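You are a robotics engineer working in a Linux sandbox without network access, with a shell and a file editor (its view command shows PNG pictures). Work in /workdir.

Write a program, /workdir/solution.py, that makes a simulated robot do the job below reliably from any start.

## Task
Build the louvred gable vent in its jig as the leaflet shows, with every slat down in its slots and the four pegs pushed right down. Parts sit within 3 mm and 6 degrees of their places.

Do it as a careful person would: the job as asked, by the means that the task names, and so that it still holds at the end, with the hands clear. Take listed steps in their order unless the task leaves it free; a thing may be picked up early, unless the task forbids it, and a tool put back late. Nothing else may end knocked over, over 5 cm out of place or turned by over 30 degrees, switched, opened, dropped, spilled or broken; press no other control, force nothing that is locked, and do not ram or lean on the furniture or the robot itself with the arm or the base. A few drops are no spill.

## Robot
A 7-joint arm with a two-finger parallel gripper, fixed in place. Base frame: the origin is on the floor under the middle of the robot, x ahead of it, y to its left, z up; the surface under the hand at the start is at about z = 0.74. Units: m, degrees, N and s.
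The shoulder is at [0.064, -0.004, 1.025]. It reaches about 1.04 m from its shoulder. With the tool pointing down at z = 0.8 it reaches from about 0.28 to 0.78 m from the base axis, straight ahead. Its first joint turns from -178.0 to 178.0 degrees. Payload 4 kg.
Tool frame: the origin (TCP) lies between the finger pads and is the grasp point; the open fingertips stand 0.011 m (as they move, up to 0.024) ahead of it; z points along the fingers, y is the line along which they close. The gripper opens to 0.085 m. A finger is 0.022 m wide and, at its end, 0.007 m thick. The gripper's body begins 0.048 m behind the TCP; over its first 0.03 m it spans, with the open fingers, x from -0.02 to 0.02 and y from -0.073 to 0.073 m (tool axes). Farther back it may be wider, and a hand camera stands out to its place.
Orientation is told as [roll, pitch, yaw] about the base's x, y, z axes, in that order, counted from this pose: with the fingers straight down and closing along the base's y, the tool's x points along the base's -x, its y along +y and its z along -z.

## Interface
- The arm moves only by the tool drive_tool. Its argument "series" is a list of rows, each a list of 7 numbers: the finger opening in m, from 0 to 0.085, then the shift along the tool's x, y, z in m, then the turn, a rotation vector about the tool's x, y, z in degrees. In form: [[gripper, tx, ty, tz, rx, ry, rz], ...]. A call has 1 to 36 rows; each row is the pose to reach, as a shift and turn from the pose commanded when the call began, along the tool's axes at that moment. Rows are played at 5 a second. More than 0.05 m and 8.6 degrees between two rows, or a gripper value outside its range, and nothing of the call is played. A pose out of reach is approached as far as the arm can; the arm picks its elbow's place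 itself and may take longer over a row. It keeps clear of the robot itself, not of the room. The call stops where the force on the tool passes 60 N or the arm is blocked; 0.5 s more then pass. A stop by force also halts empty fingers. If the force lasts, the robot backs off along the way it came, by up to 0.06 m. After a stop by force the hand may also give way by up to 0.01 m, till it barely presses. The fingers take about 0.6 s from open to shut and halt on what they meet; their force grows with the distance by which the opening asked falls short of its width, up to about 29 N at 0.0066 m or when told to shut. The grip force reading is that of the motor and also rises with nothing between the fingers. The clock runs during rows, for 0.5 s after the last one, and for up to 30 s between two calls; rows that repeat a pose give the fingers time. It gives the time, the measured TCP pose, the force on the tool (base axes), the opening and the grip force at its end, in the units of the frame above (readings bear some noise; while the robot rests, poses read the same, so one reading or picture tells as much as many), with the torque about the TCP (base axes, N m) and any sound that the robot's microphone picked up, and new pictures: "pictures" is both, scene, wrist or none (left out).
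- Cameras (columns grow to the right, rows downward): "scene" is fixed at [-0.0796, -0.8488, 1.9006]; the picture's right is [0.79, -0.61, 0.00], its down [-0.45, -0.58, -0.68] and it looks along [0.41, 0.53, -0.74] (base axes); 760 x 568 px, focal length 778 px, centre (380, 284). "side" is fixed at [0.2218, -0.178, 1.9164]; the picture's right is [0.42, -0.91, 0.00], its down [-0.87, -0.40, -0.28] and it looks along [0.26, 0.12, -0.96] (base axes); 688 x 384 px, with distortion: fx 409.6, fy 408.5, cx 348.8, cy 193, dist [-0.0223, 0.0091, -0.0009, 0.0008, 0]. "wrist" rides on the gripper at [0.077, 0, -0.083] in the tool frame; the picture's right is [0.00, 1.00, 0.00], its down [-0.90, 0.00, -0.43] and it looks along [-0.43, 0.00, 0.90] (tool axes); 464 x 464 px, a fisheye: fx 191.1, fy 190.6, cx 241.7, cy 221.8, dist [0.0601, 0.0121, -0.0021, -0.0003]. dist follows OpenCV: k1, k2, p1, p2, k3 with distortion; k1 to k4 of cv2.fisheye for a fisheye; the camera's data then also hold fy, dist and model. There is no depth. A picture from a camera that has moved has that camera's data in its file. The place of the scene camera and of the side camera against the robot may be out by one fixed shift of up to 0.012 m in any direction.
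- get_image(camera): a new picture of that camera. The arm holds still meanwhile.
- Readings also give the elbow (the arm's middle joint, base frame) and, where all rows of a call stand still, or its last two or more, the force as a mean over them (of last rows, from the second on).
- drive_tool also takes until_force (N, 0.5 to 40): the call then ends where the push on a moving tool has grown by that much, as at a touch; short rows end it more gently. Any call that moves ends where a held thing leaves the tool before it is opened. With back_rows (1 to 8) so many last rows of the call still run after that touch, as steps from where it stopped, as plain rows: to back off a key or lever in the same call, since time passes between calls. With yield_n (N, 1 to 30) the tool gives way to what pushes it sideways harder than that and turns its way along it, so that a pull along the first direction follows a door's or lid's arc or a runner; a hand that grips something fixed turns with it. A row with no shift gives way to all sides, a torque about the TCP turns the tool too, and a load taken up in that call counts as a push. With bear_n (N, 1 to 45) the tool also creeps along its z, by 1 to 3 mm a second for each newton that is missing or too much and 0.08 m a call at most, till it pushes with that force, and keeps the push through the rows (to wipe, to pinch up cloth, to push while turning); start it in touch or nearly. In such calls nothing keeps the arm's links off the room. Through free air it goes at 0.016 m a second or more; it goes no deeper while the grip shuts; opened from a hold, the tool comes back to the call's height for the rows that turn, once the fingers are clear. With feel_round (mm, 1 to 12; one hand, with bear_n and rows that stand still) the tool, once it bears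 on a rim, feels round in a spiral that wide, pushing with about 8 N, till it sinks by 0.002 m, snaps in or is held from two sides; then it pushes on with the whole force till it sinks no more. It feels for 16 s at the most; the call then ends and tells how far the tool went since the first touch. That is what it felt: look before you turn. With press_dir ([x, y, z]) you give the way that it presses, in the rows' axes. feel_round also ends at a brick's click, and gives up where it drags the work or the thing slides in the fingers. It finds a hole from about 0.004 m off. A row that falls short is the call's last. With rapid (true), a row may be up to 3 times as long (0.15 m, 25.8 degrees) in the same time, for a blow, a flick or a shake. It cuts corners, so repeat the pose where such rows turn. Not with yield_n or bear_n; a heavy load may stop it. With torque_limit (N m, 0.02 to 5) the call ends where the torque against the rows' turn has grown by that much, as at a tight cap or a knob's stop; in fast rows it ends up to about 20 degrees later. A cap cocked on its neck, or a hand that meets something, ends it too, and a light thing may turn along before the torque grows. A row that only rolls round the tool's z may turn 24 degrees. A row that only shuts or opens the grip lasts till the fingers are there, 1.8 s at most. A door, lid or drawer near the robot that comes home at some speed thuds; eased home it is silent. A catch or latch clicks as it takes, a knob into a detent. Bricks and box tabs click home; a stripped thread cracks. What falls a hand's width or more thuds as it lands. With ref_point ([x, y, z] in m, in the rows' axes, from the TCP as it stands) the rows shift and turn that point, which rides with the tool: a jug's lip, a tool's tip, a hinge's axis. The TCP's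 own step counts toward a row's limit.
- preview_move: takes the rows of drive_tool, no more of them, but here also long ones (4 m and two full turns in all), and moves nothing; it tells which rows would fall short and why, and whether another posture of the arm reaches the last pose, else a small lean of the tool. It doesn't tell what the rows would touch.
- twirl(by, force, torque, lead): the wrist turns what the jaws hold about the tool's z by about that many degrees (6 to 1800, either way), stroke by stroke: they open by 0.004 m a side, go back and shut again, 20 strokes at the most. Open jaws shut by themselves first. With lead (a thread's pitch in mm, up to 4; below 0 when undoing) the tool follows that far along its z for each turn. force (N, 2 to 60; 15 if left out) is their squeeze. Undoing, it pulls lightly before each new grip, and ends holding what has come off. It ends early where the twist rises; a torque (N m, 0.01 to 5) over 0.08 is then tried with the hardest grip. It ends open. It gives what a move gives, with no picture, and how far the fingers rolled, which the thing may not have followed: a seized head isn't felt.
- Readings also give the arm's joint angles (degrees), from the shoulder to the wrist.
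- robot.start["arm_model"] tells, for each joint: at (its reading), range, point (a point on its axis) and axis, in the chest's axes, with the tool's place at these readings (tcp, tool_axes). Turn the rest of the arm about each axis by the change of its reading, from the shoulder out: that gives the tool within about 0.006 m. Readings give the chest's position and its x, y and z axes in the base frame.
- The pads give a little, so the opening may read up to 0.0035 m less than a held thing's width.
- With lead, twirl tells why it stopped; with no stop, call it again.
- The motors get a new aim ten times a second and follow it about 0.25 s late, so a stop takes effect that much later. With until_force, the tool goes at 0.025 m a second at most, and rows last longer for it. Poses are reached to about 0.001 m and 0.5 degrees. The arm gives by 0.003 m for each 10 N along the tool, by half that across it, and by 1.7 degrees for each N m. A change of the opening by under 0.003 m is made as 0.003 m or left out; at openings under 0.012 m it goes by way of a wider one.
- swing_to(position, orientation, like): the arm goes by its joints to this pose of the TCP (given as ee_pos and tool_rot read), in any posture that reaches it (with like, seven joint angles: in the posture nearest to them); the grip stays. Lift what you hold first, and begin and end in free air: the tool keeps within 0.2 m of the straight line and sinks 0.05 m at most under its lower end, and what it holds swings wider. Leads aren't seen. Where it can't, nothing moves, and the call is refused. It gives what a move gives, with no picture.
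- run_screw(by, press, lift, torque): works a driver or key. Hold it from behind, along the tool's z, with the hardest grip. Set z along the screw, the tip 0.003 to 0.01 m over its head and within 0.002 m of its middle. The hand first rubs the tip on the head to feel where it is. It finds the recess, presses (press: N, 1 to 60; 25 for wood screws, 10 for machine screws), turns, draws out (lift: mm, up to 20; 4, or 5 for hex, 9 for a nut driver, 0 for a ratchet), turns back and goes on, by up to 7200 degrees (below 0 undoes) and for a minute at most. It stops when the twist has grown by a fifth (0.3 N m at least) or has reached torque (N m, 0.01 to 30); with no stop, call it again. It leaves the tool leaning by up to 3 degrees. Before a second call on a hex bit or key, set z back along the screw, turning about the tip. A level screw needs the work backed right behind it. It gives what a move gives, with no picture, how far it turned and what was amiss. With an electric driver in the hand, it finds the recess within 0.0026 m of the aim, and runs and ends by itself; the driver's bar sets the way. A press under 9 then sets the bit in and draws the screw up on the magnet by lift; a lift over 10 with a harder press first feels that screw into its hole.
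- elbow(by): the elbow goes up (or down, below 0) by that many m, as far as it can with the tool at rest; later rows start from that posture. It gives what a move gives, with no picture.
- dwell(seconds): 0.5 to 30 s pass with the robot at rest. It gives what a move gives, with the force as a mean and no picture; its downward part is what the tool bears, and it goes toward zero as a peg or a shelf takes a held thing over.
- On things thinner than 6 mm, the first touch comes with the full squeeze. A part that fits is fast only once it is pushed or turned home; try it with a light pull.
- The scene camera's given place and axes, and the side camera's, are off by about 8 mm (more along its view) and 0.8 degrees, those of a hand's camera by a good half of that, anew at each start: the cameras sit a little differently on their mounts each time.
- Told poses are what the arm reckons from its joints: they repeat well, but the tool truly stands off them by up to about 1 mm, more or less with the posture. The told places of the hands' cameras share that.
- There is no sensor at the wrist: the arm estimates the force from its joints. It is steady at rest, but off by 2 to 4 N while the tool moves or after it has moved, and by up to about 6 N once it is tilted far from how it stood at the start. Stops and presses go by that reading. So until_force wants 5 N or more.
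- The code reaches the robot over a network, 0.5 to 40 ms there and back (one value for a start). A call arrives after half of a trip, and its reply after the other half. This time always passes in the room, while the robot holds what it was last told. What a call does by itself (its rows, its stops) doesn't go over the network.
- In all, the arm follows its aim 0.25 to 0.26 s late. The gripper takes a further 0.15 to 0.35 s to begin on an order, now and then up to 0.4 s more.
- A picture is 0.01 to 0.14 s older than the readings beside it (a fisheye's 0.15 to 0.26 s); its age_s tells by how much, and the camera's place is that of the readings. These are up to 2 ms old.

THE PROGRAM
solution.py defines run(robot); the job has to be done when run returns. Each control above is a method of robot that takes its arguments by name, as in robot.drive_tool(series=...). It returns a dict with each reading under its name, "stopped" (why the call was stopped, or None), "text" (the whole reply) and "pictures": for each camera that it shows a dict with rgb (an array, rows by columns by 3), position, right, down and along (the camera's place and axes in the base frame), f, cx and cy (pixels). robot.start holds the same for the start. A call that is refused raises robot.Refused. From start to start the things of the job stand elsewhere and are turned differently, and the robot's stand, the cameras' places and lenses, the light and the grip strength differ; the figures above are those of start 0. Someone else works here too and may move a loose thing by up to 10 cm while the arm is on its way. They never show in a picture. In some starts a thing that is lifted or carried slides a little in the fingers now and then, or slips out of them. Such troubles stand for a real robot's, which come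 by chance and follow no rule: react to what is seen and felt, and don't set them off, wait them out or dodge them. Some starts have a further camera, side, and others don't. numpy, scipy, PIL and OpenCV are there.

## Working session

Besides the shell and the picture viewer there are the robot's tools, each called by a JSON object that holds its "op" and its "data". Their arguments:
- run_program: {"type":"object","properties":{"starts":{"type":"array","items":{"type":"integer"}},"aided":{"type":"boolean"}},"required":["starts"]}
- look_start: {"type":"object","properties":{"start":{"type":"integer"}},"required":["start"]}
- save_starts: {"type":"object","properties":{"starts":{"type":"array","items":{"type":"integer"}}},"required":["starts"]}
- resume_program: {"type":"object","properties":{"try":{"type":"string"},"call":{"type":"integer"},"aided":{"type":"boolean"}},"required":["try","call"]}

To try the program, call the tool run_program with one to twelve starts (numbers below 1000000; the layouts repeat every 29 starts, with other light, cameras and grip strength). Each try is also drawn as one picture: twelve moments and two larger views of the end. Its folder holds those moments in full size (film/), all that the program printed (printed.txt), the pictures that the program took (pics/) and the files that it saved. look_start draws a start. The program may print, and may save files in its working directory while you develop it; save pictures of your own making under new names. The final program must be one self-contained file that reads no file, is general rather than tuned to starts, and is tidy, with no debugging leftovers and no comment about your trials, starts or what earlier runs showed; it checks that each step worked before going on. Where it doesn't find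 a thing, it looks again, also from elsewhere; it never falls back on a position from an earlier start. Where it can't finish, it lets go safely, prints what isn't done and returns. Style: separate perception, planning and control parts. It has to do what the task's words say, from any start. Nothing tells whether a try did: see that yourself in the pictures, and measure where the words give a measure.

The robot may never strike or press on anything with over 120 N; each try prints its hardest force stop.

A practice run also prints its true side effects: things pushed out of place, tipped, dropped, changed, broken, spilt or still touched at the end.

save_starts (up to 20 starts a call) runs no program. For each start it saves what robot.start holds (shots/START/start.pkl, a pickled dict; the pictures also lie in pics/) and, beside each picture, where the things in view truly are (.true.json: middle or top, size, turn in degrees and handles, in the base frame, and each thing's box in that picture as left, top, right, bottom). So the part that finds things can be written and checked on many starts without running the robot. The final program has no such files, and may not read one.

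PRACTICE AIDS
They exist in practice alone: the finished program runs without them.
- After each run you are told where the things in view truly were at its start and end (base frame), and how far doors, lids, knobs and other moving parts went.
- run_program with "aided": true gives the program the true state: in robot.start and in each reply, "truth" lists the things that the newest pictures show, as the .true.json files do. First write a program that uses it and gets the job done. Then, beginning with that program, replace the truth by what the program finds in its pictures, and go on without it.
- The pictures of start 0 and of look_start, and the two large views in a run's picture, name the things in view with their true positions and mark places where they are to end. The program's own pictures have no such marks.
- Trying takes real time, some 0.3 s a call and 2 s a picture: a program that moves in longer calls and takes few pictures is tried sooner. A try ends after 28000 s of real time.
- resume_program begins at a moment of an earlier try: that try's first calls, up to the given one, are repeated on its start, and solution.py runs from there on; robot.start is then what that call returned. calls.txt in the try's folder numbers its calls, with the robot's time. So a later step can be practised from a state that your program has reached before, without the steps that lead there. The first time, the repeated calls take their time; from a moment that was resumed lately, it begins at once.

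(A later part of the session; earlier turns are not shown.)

View /workdir/start0/pics/000_scene.png

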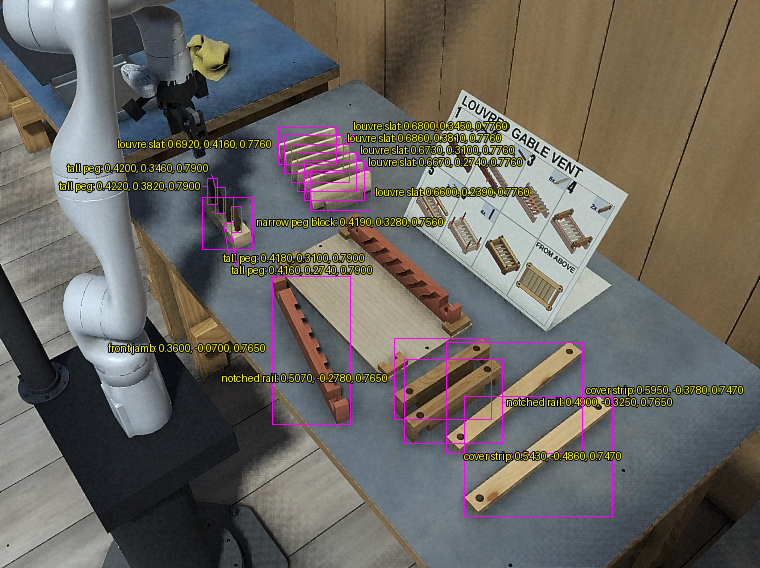

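```bash
cd /workdir; tail -3 runs/012_start113/trace.txt | cut -c1-1200; tail -12 runs/012_start113/notes.txt; echo; grep -h "left the tool" runs/01*/trace.txt | head -3 | cut -c1-1000; echo; cat dev/src_v1/35_plans.py | sed -n 1,60p
```

```text
4 drive_tool {'series': ([0.085, -0.173, 0.3704, -0.0, 0.0, -0.0, 50.0], 21)} -> clock: 14.1; ee_pos: [0.4974, -0.205, 1.0855]; tool_rot: [-0.5, 0.1, 154.9]; force: [-1.0, 0.9, -0.6]; ft_torque: [0.01, -0.36, 0.1]; opening: 0.0853; grip_force: 0.1; joint angles: [-14.6, 23.8, 18.0, 69.6, -7.7, 87.6, 6.4]; elbow: [0.2249, -0.0491, 1.4089]; joints allow a turn about the tool's z of: [220.0, -180.0]; chest position: [0.0, -0.0001, 1.0249]; chest axes: [[1.0, 0.0, 0.0], [0.0, 1.0, 0.0], [0.0, 0.0, 1.0]]
5 drive_tool {'series': ([0.085, 0.0, 0.0, 0.0, 0.0, 0.0, 0.0], 1), 'pictures': 'wrist'} -> clock: 14.8; ee_pos: [0.4977, -0.2046, 1.0854]; tool_rot: [-0.4, 0.1, 155.0]; force: [-1.3, 0.7, -0.8]; mean force: [-1.26, 0.72, -0.82]; ft_torque: [0.04, -0.42, 0.1]; opening: 0.0853; grip_force: 0.1; joint angles: [-14.5, 23.8, 18.0, 69.6, -7.5, 87.6, 6.4]; elbow: [0.2249, -0.0491, 1.4089]; joints allow a turn about the tool's z of: [220.0, -180.0]; chest position: [0.0, -0.0001, 1.0249]; chest axes: [[1.0, 0.0, 0.0], [0.0, 1.0, 0.0], [0.0, 0.0, 1.0]]
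6 drive_tool {'series': ([0.085, -0.1901, -0.4902, 0.1637, -0.5125, -0.0098, 20.4388], 24)} -> clock: 22.2; ee_pos: [0.5337, 0.3206, 0.9219]; tool_rot: [0.3, 0.1, 134.6]; force: [0.5, -0.4, 0.2]; ft_torque: [0.15, -0.13, 0.15]; opening: 0.0853; grip_force: 0.2; joint angles: [41.8, 41.7, 15.1, 69.2, -10.4, 70.7, -72.2]; elbow: [0.2729, 0.1829, 1.3379]; joints allow a turn about the tool's z of: [120.0, -280.0]; chest position: [0.0, -0.0001, 1.0249]; chest axes: [[1.0, 0.0, 0.0], [0.0, 1.0, 0.0], [0.0, 0.0, 1.0]]
                      ~~~~~~~~~~~~~~~^^
  File "solution.py", line 1206, in survey_jig
    close += self.view_from(apply(frame, (x, y, z)), heading(frame[:3, 0]) + bearing)
             ~~~~~~~~~~~~~~^^^^^^^^^^^^^^^^^^^^^^^^^^^^^^^^^^^^^^^^^^^^^^^^^^^^^^^^^^
  File "solution.py", line 1188, in view_from
    self.travel(pose)
    ~~~~~~~~~~~^^^^^^
  File "solution.py", line 1181, in travel
    raise Trouble(f"the arm was stopped on its way: {arm.reading['stopped']}")
<run_path>.Trouble: the arm was stopped on its way: None

c6 v1 end 22.2 2.215 MB 143

61 drive_tool {'series': ([0.0, -0.0006, -0.0004, -0.03, 0.0, 0.0, 0.0], 4), 'until_force': 20} -> clock: 139.2; ee_pos: [0.2367, 0.6709, 0.842]; tool_rot: [-0.8, -1.0, -136.6]; force: [-2.0, -1.5, 0.4]; ft_torque: [0.31, -0.34, 0.0]; opening: 0.0; grip_force: 25.8; joint angles: [73.3, 66.4, -5.4, 31.6, 3.8, 82.6, -32.6]; elbow: [0.1761, 0.368, 1.1941]; joints allow a turn about the tool's z of: [150.0, -220.0]; chest position: [-0.0002, -0.0001, 1.0249]; chest axes: [[1.0, 0.0, 0.0], [0.0, 1.0, 0.0], [0.0, 0.0, 1.0]]; stopped in row 4: the held thing left the tool; the commanded pose is now the measured one
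158 drive_tool {'series': ([0.0, -0.2002, 0.3664, -0.0476, 41.5529, 8.5672, 27.5841], 28)} -> clock: 361.8; ee_pos: [0.5743, 0.0781, 0.8989]; tool_rot: [-2.4, 4.9, -158.3]; force: [-0.1, 0.2, -1.1]; ft_torque: [-0.14, 0.2, 0.07]; opening: 0.0; grip_force: 30.3; joint angles: [7.4, 33.5, 1.7, 89.0, -5.7, 53.6, 19.0]; elbow: [0.291, 0.0251, 1.3759]; joints allow a turn about the tool's z of: [240.0, -210.0]; chest position: [0.0001, 0.0001, 1.0249]; chest axes: [[1.0, 0.0001, 0.0], [-0.0001, 1.0, 0.0], [0.0, 0.0, 1.0]]; stopped in row 4: the held thing left the tool; the commanded pose is now the measured one
157 drive_tool {'series': ([0.0, -0.0001, -0.0004, -0.03, 0.0, 0.0, 0.0], 4), 'until_force': 20} -> clock: 355.0; ee_pos: [0.3513, 0.5275, 0.8369]; tool_rot: [-0.7, 0.3, -136.3]; force: [0.8, 0.3, 0.1]; ft_torque: [-0.01, 0.33, -0.04]; opening: 0.0; grip_force: 23.2; joint angles: [57.6, 50.4, -6.2, 67.9, 4.8, 61.4, -20.1]; elbow: [0.238, 0.27, 1.2939]; joints allow a turn about the tool's z of: [190.0, -220.0]; chest position: [-0.0001, 0.0, 1.0247]; chest axes: [[1.0, 0.0, 0.0], [0.0, 1.0, 0.0], [0.0, 0.0, 1.0]]; stopped in row 4: the held thing left the tool; the commanded pose is now the measured one

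class Seat:
    """Where a part belongs: midway between two anchors on bodies that are already in the jig."""

    def __init__(self, label, shape, anchors, lips, up=Z):
        self.label, self.shape, self.anchors, self.up = label, shape, anchors, up
        self.lips = np.multiply(lips, MM)       # how far out the part is where it may catch
        self.travel = max(self.lips, default=0.0)
        self.slack = 0.016 if shape in (SLAT, PEG) else 0.0035

    @property
    def pose(self):
        first, second = (apply(body.pose, np.multiply(point, MM)) for body, point in self.anchors)
        along = unit(second - first)
        across = unit(np.cross(self.up, along))
        return pose_from_axes((first + second) / 2, along, across, np.cross(along, across))

    def backed_out(self, pose, by):
        return shift(*by * self.up) @ pose


def seats(bench):
    """The seats in the leaflet's order; each is worked out once the parts before it are in."""
    jig, back = bench.jig, bench.seated[0]
    yield Seat("front jamb", FRONT_JAMB, [(jig, (x, -JAMB_Y, BOARD + 25)) for x in (-164, 164)], [13.7])
    front = bench.seated[-1]
    for number, x in enumerate(SLOT_XS, 1):
        anchors = [(jamb, x * X + 1.5 * SLOT_UP) for jamb in (front, back)]
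        yield Seat(f"slat {number}", SLAT, anchors, [62], jig.pose[:3, :3] @ SLOT_UP)
    for number, x in enumerate((RAIL_X, -RAIL_X), 1):
        yield Seat(f"rail {number}", RAIL, [(jamb, x * X) for jamb in (front, back)], [50, 25])
    rails = bench.seated[-1], bench.seated[-2]
    for number, y in enumerate((JAMB_Y, -JAMB_Y), 1):
        yield Seat(f"cover strip {number}", STRIP, [(rail, (y, 0, 32.5)) for rail in rails], [])
    for number, (strip, x) in enumerate(itertools.product(bench.seated[-2:], (RAIL_X, -RAIL_X)), 1):
        yield Seat(f"peg {number}", PEG, [(strip, (x + step, 0, -15)) for step in (-1, 1)], [65, 50, 25])


class Grasp:
    """A way to hold a part, and how it is turned about its own z when taken and when seated."""

    def __init__(self, cost, hold, pitch, opening, taken, seated):
        self.cost, self.hold, self.pitch, self.opening = cost, hold, pitch, opening
        self.taken, self.seated = taken, seated


# For each part: depth of the fingertips below its top, best lean of the tool, and offsets along it.
GRIPS = {FRONT_JAMB: (0.022, 15, (0, 0.02, -0.02, -0.04)), SLAT: (0.02, 0, (0, -0.02, -0.04)),
         RAIL: (0.02, 10, (0, -0.02, -0.04)), STRIP: (0.0125, 15, (0, 0.03, -0.03, -0.06)),
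         PEG: (0.016, 0, (0,))}


def pose_cost(kinematics, pose, opening, obstacles, away):
    """How awkward and how tight it is for the hand to come to a pose from a point further out."""
    strain = max(kinematics.strain(pose), kinematics.strain(shift(*away) @ pose))
    if strain == np.inf:
        return strain
    hands = [hand_at(shift(*share * away) @ pose, opening) for share in (0, 0.3, 1)]
    room = min(clearance(hand, obstacles, 0.006) for hand in hands)
    return strain + (0.006 - room) / 0.003 if room > 0.001 else np.inf
```

```bash
cd /workdir; cat runs/011_start101/notes.txt | sed -n 8,200p | cut -c1-170 | awk 'NR<12 || NR>75' | head -120; cat runs/011_start101/printed.txt | head
```

```text
c31 v14 rail 0.7989 [556.8 269.3 764.9 h17.28 t0.00]
c31 v14 front jamb cost 0.5 hold [-26.0 0.0 28.5 h0.00 t165.00] 0.044
c33 v15   refit 0.9384 [-0.1 0.0 0.0 h-0.04 t0.00]
c36 v16   refit 0.8931 [0.1 -0.0 -0.0 h0.00 t0.00]
c39 v17   held 0.0241 [-0.0 1.1 -1.1 | -0.02 0.10 -0.14] [-0.3 -0.2 0.1 | -0.21 0.07 0.06] 0.7846
c42 v18   loose [0.2 -0.1 0.8 | -0.10 0.09 0.03] 0.6878 0.6939
c42 v18   aim [-0.0 -0.0 0.0 | -0.03 -0.01 0.03] slack [0.2 0.1 0.4 | 0.01 0.06 0.05]
c44 v19   loose [0.4 0.0 0.1 | 0.01 -0.13 0.01] 0.7137 0.6885
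c44 v19   aim [0.1 0.0 0.0 | 0.00 -0.02 0.02] slack [0.0 0.2 0.5 | 0.01 0.06 0.05]
c45 v19   lip [0.5 0.1 12.1 | 0.37 -0.30 0.21] [-1.06 -0.21  0.1 ]
c46 v19   wig [-0.2 -0.5 9.1 | -0.02 0.10 0.31] [ 0.78 -0.78 -0.7 ]
c166 v58   refit 0.8432 [0.3 0.1 -0.2 h-0.03 t0.60]
c169 v59   held 0.0081 [-1.2 0.1 -0.4 | 0.07 0.03 0.11] [-1.2 0.4 1.5 | -0.05 -0.57 0.23] 0.6379
c173 v60   loose [-1.3 0.2 -6.9 | 0.02 5.51 0.01] 0.2893 0.7818
c173 v60   aim [0.1 -0.1 -0.0 | -0.00 0.01 -0.07] slack [0.3 -0.0 0.0 | -0.00 0.01 0.04]
c175 v61   loose [-1.1 0.1 -5.2 | 0.04 4.75 -0.01] 0.4809 0.7257
c175 v61   aim [0.0 -0.1 -0.0 | 0.01 0.01 -0.08] slack [0.2 0.0 0.3 | 0.02 -0.02 -0.00]
c176 v61   lip [-0.2 -0.1 59.8 | -0.28 0.35 0.03] [-1.7   3.05  0.06]
c177 v61   wig [0.4 0.2 56.8 | -0.20 0.01 0.18] [-0.85  4.43  1.23]
c178 v61   down [0.1 -1.0 -2.9 | -0.16 0.28 -0.13] [-1.55  2.93  8.53] None
c182 v63   seated [-0.0 -0.3 -4.9 | -0.06 0.40 0.13] 0
c182 v63 rail 1 cost 1.446 hold [-4.0 0.0 33.9 h0.00 t170.00] 0.044
c185 v64   refit 0.9718 [0.0 -0.4 -0.1 h-0.04 t0.00]
c188 v65   refit 0.9831 [-0.2 -0.0 -0.1 h0.01 t0.00]
c191 v66   held 0.0241 [-0.1 0.6 -0.3 | -0.10 -0.04 -0.18] [-0.2 0.2 0.3 | 0.14 0.01 -0.02] 0.9455
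c194 v67   loose [-0.2 0.0 0.1 | -0.06 0.80 0.06] 0.9455 0.9455
c194 v67   aim [-0.1 0.0 -0.0 | 0.00 -0.01 0.04] slack [0.2 0.3 0.0 | 0.09 0.02 0.01]
c196 v68   loose [-0.1 -0.0 0.1 | -0.05 0.77 0.03] 0.9383 0.9383
c196 v68   aim [-0.0 -0.0 -0.0 | -0.00 -0.01 -0.00] slack [0.2 0.2 0.1 | 0.06 0.00 0.02]
c197 v68   lip [0.3 0.3 47.7 | 0.11 -0.02 -0.02] [-0.43  1.41  1.  ]
c198 v68   wig [0.0 0.1 44.2 | -0.18 0.08 -0.27] [-2.9  -1.07  0.1 ]
c199 v68   lip [0.1 -0.3 22.2 | -0.18 0.08 -0.27] [-0.63 -2.9  -0.9 ]
c200 v68   wig [-0.3 0.2 19.9 | 0.21 -0.12 -0.00] [ 0.57 -1.27 -1.8 ]
c201 v68   down [0.6 0.1 -0.5 | 0.21 -0.22 0.10] [-3.39 -1.84  7.3 ] None
c205 v70   seated [0.5 0.3 -0.6 | 0.10 0.44 0.04] 0.9589
c205 v70 rail 2 cost 0 hold [-4.0 0.0 33.9 h0.00 t170.00] 0.044
c208 v71   refit 0.9686 [-0.6 0.1 -0.1 h-0.07 t0.00]
c211 v72   refit 0.9814 [0.1 -0.1 -0.1 h0.00 t0.00]
c214 v73   held 0.0241 [-0.3 0.8 0.4 | -0.12 -0.58 -0.19] [0.2 0.2 -0.1 | 0.07 0.00 0.04] 0.9452
c217 v74   loose [-0.3 -0.0 0.9 | -0.03 0.58 0.01] 0.9452 0.9457
c217 v74   aim [-0.0 0.0 0.0 | 0.01 0.01 -0.02] slack [-0.1 0.2 0.2 | -0.03 -0.02 0.08]
c219 v75   loose [0.0 -0.0 0.2 | -0.02 -0.02 0.01] 0.9278 0.9279
c219 v75   aim [-0.0 -0.0 0.0 | -0.00 -0.01 0.00] slack [-0.2 0.3 0.5 | -0.05 -0.01 0.01]
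c220 v75   lip [-0.1 0.1 48.9 | -0.35 -0.20 -0.21] [ 0.28  1.7  -1.2 ]
c221 v75   wig [-0.8 -0.2 45.6 | -0.06 -0.60 0.05] [-2.82 -3.83 -1.3 ]
c222 v75   lip [-0.2 -0.5 23.8 | -0.06 -0.30 -0.35] [-2.19 -1.07 -0.3 ]
c223 v75   wig [-0.8 -0.3 21.1 | 0.04 -0.20 -0.23] [ 0.43 -0.85 -0.1 ]
c224 v75   down [-0.3 -0.4 -0.9 | 0.23 -0.00 -0.20] [-0.98 -1.98  8.4 ] None
c228 v77   seated [-0.2 -0.1 -0.7 | 0.01 0.07 -0.16] 0.9597
c228 v77 cover strip 1 cost 0 hold [-5.9 0.0 19.8 h0.00 t165.00] 0.052
c231 v78   refit 0.951 [0.1 -0.3 -0.0 h-0.03 t0.00]
c234 v79   refit 0.9767 [-0.4 -0.0 -0.1 h0.00 t0.00]
c237 v80   held 0.0319 [-0.1 0.7 -0.3 | -0.39 -0.12 -0.06] [-0.4 0.1 0.3 | -0.16 0.05 0.16] 0.9559
c240 v81   loose [1.0 0.0 -0.3 | -0.01 -0.45 0.00] 0.9556 0.9559
c240 v81   aim [0.1 -0.0 0.0 | -0.01 -0.02 0.01] slack [1.1 -0.0 0.5 | 0.03 -0.02 -0.30]
c242 v82   loose [0.3 -0.0 -0.2 | -0.01 -0.17 -0.02] 0.9559 0.9559
c242 v82   aim [0.1 -0.0 0.0 | -0.00 -0.02 -0.01] slack [0.8 0.0 -0.2 | -0.02 0.04 0.03]
c243 v82   down [0.1 0.3 -0.0 | 0.05 -0.13 -0.37] [ 1.55 -2.83  8.3 ] None
c247 v84   seated [-0.2 0.5 0.3 | -0.08 0.15 -0.32] 0.9516
c247 v84 cover strip 2 cost 0.4 hold [-9.6 0.0 20.4 h0.00 t155.00] 0.052
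c250 v85   refit 0.957 [-0.5 -0.1 -0.0 h0.00 t0.00]
c253 v86   refit 0.9733 [0.1 -0.0 -0.1 h-0.00 t0.00]
c256 v87   held 0.0319 [-0.8 -0.0 -0.9 | -0.01 -0.33 -0.08] [0.3 0.2 -0.3 | 0.06 -0.23 0.00] 0.9556
c259 v88   loose [1.4 -0.0 0.1 | -0.02 -0.56 0.02] 0.9556 0.9555
c259 v88   aim [0.1 -0.0 0.0 | -0.01 -0.03 0.03] slack [0.5 0.3 0.1 | -0.03 0.09 -0.05]
c261 v89   loose [0.9 -0.0 0.5 | 0.00 -0.32 0.00] 0.9556 0.9461
c261 v89   aim [0.1 -0.0 0.0 | -0.00 -0.03 0.00] slack [0.3 -0.1 -0.1 | -0.01 0.03 0.00]
c262 v89   down [0.0 0.4 0.6 | 0.04 0.09 -0.15] [-0.15 -4.24 11.6 ] None
c266 v91   seated [0.4 0.3 -0.4 | -0.03 -0.10 -0.20] 0.9541
c266 v91 peg 1 cost 0.6106 hold [0.0 0.0 50.2 h0.00 t180.00] 0.032
c270 v92   refit 0 [-0.1 0.1 0.0 h0.00 t0.01]
c273 v93   refit 0.8666 [0.1 -0.2 0.1 h-0.01 t0.42]
c276 v94   held 0.012 [-0.1 0.1 0.1 | 0.15 -0.31 0.02] [-0.4 -0.1 0.3 | -0.08 0.25 -0.00] 0.6751
c279 v95   loose [1.8 -0.0 -0.6 | 0.23 -3.22 0.00] 0.5084 0.6391
c279 v95   aim [0.3 -0.0 0.0 | 0.02 -0.02 -0.00] slack [0.2 0.3 -0.3 | 0.06 -0.02 0.02]
c281 v96   loose [-0.4 0.0 1.2 | 0.15 -1.48 0.00] 0.5481 0.6297
c281 v96   aim [0.1 -0.0 0.0 | 0.02 -0.01 -0.00] slack [0.2 0.2 -0.5 | 0.03 -0.01 -0.03]
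c282 v96   lip [-0.0 0.2 62.7 | -0.21 -0.02 0.03] [ 0.14 -0.14  0.9 ]
c283 v96   wig [0.1 0.1 60.3 | -0.21 -0.02 0.03] [-0.63 -1.2   0.3 ]
c284 v96   lip [-0.1 0.6 48.6 | -0.21 -0.02 0.03] [-0.35 -0.07  1.2 ]
c285 v96   wig [-0.3 0.7 45.6 | -0.21 -0.02 0.03] [2.4  1.85 0.7 ]
c286 v96   lip [-0.5 0.2 23.2 | -0.21 -0.02 0.03] [1.98 1.   0.7 ]
c287 v96   wig [-0.6 0.1 20.8 | -0.21 -0.02 0.03] [ 1.98 -0.42 -2.2 ]
c288 v96   down [-0.1 0.9 0.1 | -0.01 -0.02 0.03] [ 0.45 -6.79 14.8 ] None
c292 v98   seated [-0.1 0.3 1.0 | -0.36 -0.14 0.00] 0.6366
c294 v98   pressed [1.3 0.0 0.1 | -0.10 0.30 -0.10] [-3.0, -1.8, 15.6] None
c295 v98 peg 2 cost 0.8105 hold [-2.1 0.0 51.1 h0.00 t175.00] 0.032
c298 v99   refit 0 [-0.1 -0.6 0.0 h0.00 t0.06]
c301 v100   refit 0.7002 [-0.2 0.3 0.0 h0.00 t0.19]
c304 v101   held 0.012 [0.2 0.0 -0.0 | -0.01 -0.61 0.05] [0.2 0.1 0.1 | -0.01 -0.08 -0.00] 0.4549
c307 v102   loose [-0.1 0.0 0.5 | 0.11 -1.27 0.00] 0.6148 0.6586
c307 v102   aim [0.0 -0.0 0.0 | 0.01 -0.01 0.00] slack [0.1 0.1 0.4 | -0.01 0.04 0.08]
c309 v103   loose [0.5 0.0 -0.3 | 0.08 -1.46 0.00] 0.6702 0.7002
c309 v103   aim [0.0 -0.0 0.0 | 0.01 -0.01 0.00] slack [0.1 0.1 0.0 | -0.00 0.03 0.04]
c310 v103   lip [0.4 0.6 62.3 | 0.02 -0.29 0.24] [ 1.91 -0.35  1.3 ]
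c311 v103   wig [-0.4 0.3 60.5 | 0.02 -0.19 0.25] [2.33 0.36 2.1 ]
c312 v103   lip [0.4 0.3 47.6 | 0.02 -0.29 0.24] [ 0.15 -1.56  2.3 ]
c313 v103   wig [-0.2 1.2 45.1 | 0.32 0.11 0.18] [-0.13 -2.26  2.4 ]
c314 v103   lip [0.5 0.2 23.0 | 0.32 0.01 0.17] [ 0.57 -1.41  1.3 ]
c315 v103   wig [-0.2 0.3 20.1 | 0.32 0.01 0.17] [1.56 0.15 0.4 ]
c316 v103   down [-0.0 0.5 -0.1 | 0.62 0.11 0.18] [ 2.29 -6.64 17.  ] None
c320 v105   seated [-0.0 1.1 0.9 | -0.37 -0.15 0.00] 0.6128
c322 v105   pressed [0.9 0.2 0.1 | -0.10 -0.10 0.10] [-3.0, -5.6, 15.5] None
c323 v105 peg 3 cost 0.6105 hold [0.0 0.0 50.2 h0.00 t180.00] 0.032
c326 v106   refit 0 [0.1 -0.4 0.0 h0.00 t0.05]
c329 v107   refit 0.7518 [0.0 0.3 -0.1 h0.00 t0.22]
c332 v108   held 0.012 [0.2 -0.4 -0.3 | 0.25 0.07 0.05] [-0.3 -0.0 0.0 | 0.01 -0.02 0.00] 0.4361
c335 v109   loose [-0.4 0.0 0.8 | 0.27 -1.63 0.00] 0.5676 0.6247
c335 v109   aim [-0.1 -0.0 -0.0 | 0.02 -0.02 0.00] slack [-0.0 0.3 -0.1 | 0.09 0.02 0.03]
c337 v110   loose [-1.3 0.0 1.6 | 0.18 -0.58 0.00] 0.6258 0.6623
c337 v110   aim [-0.0 -0.0 0.0 | 0.02 -0.01 -0.00] slack [0.2 0.3 -0.3 | 0.03 0.02 0.01]
c338 v110   lip [-0.0 -0.3 62.0 | -0.06 -0.23 0.22] [-2.33 -0.07  1.6 ]
c339 v110   wig [-0.4 -0.3 59.6 | -0.06 -0.23 0.22] [ 1.41 -0.14  0.6 ]
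c340 v110   lip [0.5 -0.8 48.0 | -0.06 -0.23 0.22] [ 1.34 -1.48  0.8 ]
c341 v110   wig [0.3 -0.3 43.8 | -0.06 -0.23 0.12] [ 0.5  -1.63 -0.1 ]
c342 v110   lip [-0.0 -0.3 22.9 | -0.06 -0.23 0.22] [-1.56 -0.71  1.1 ]
c343 v110   wig [-0.1 -0.7 20.0 | -0.06 -0.23 0.22] [ 0.85 -0.28  1.6 ]
c344 v110   down [0.2 1.3 -1.8 | 0.44 -0.12 0.22] [-1.84 -3.11 19.6 ] None
c348 v112   seated [0.1 0.3 0.8 | -0.28 -0.15 0.00] 0.7081
c350 v112   pressed [0.1 0.3 -0.1 | 0.09 -0.20 0.27] [-6.0, -4.5, 21.7] None
```

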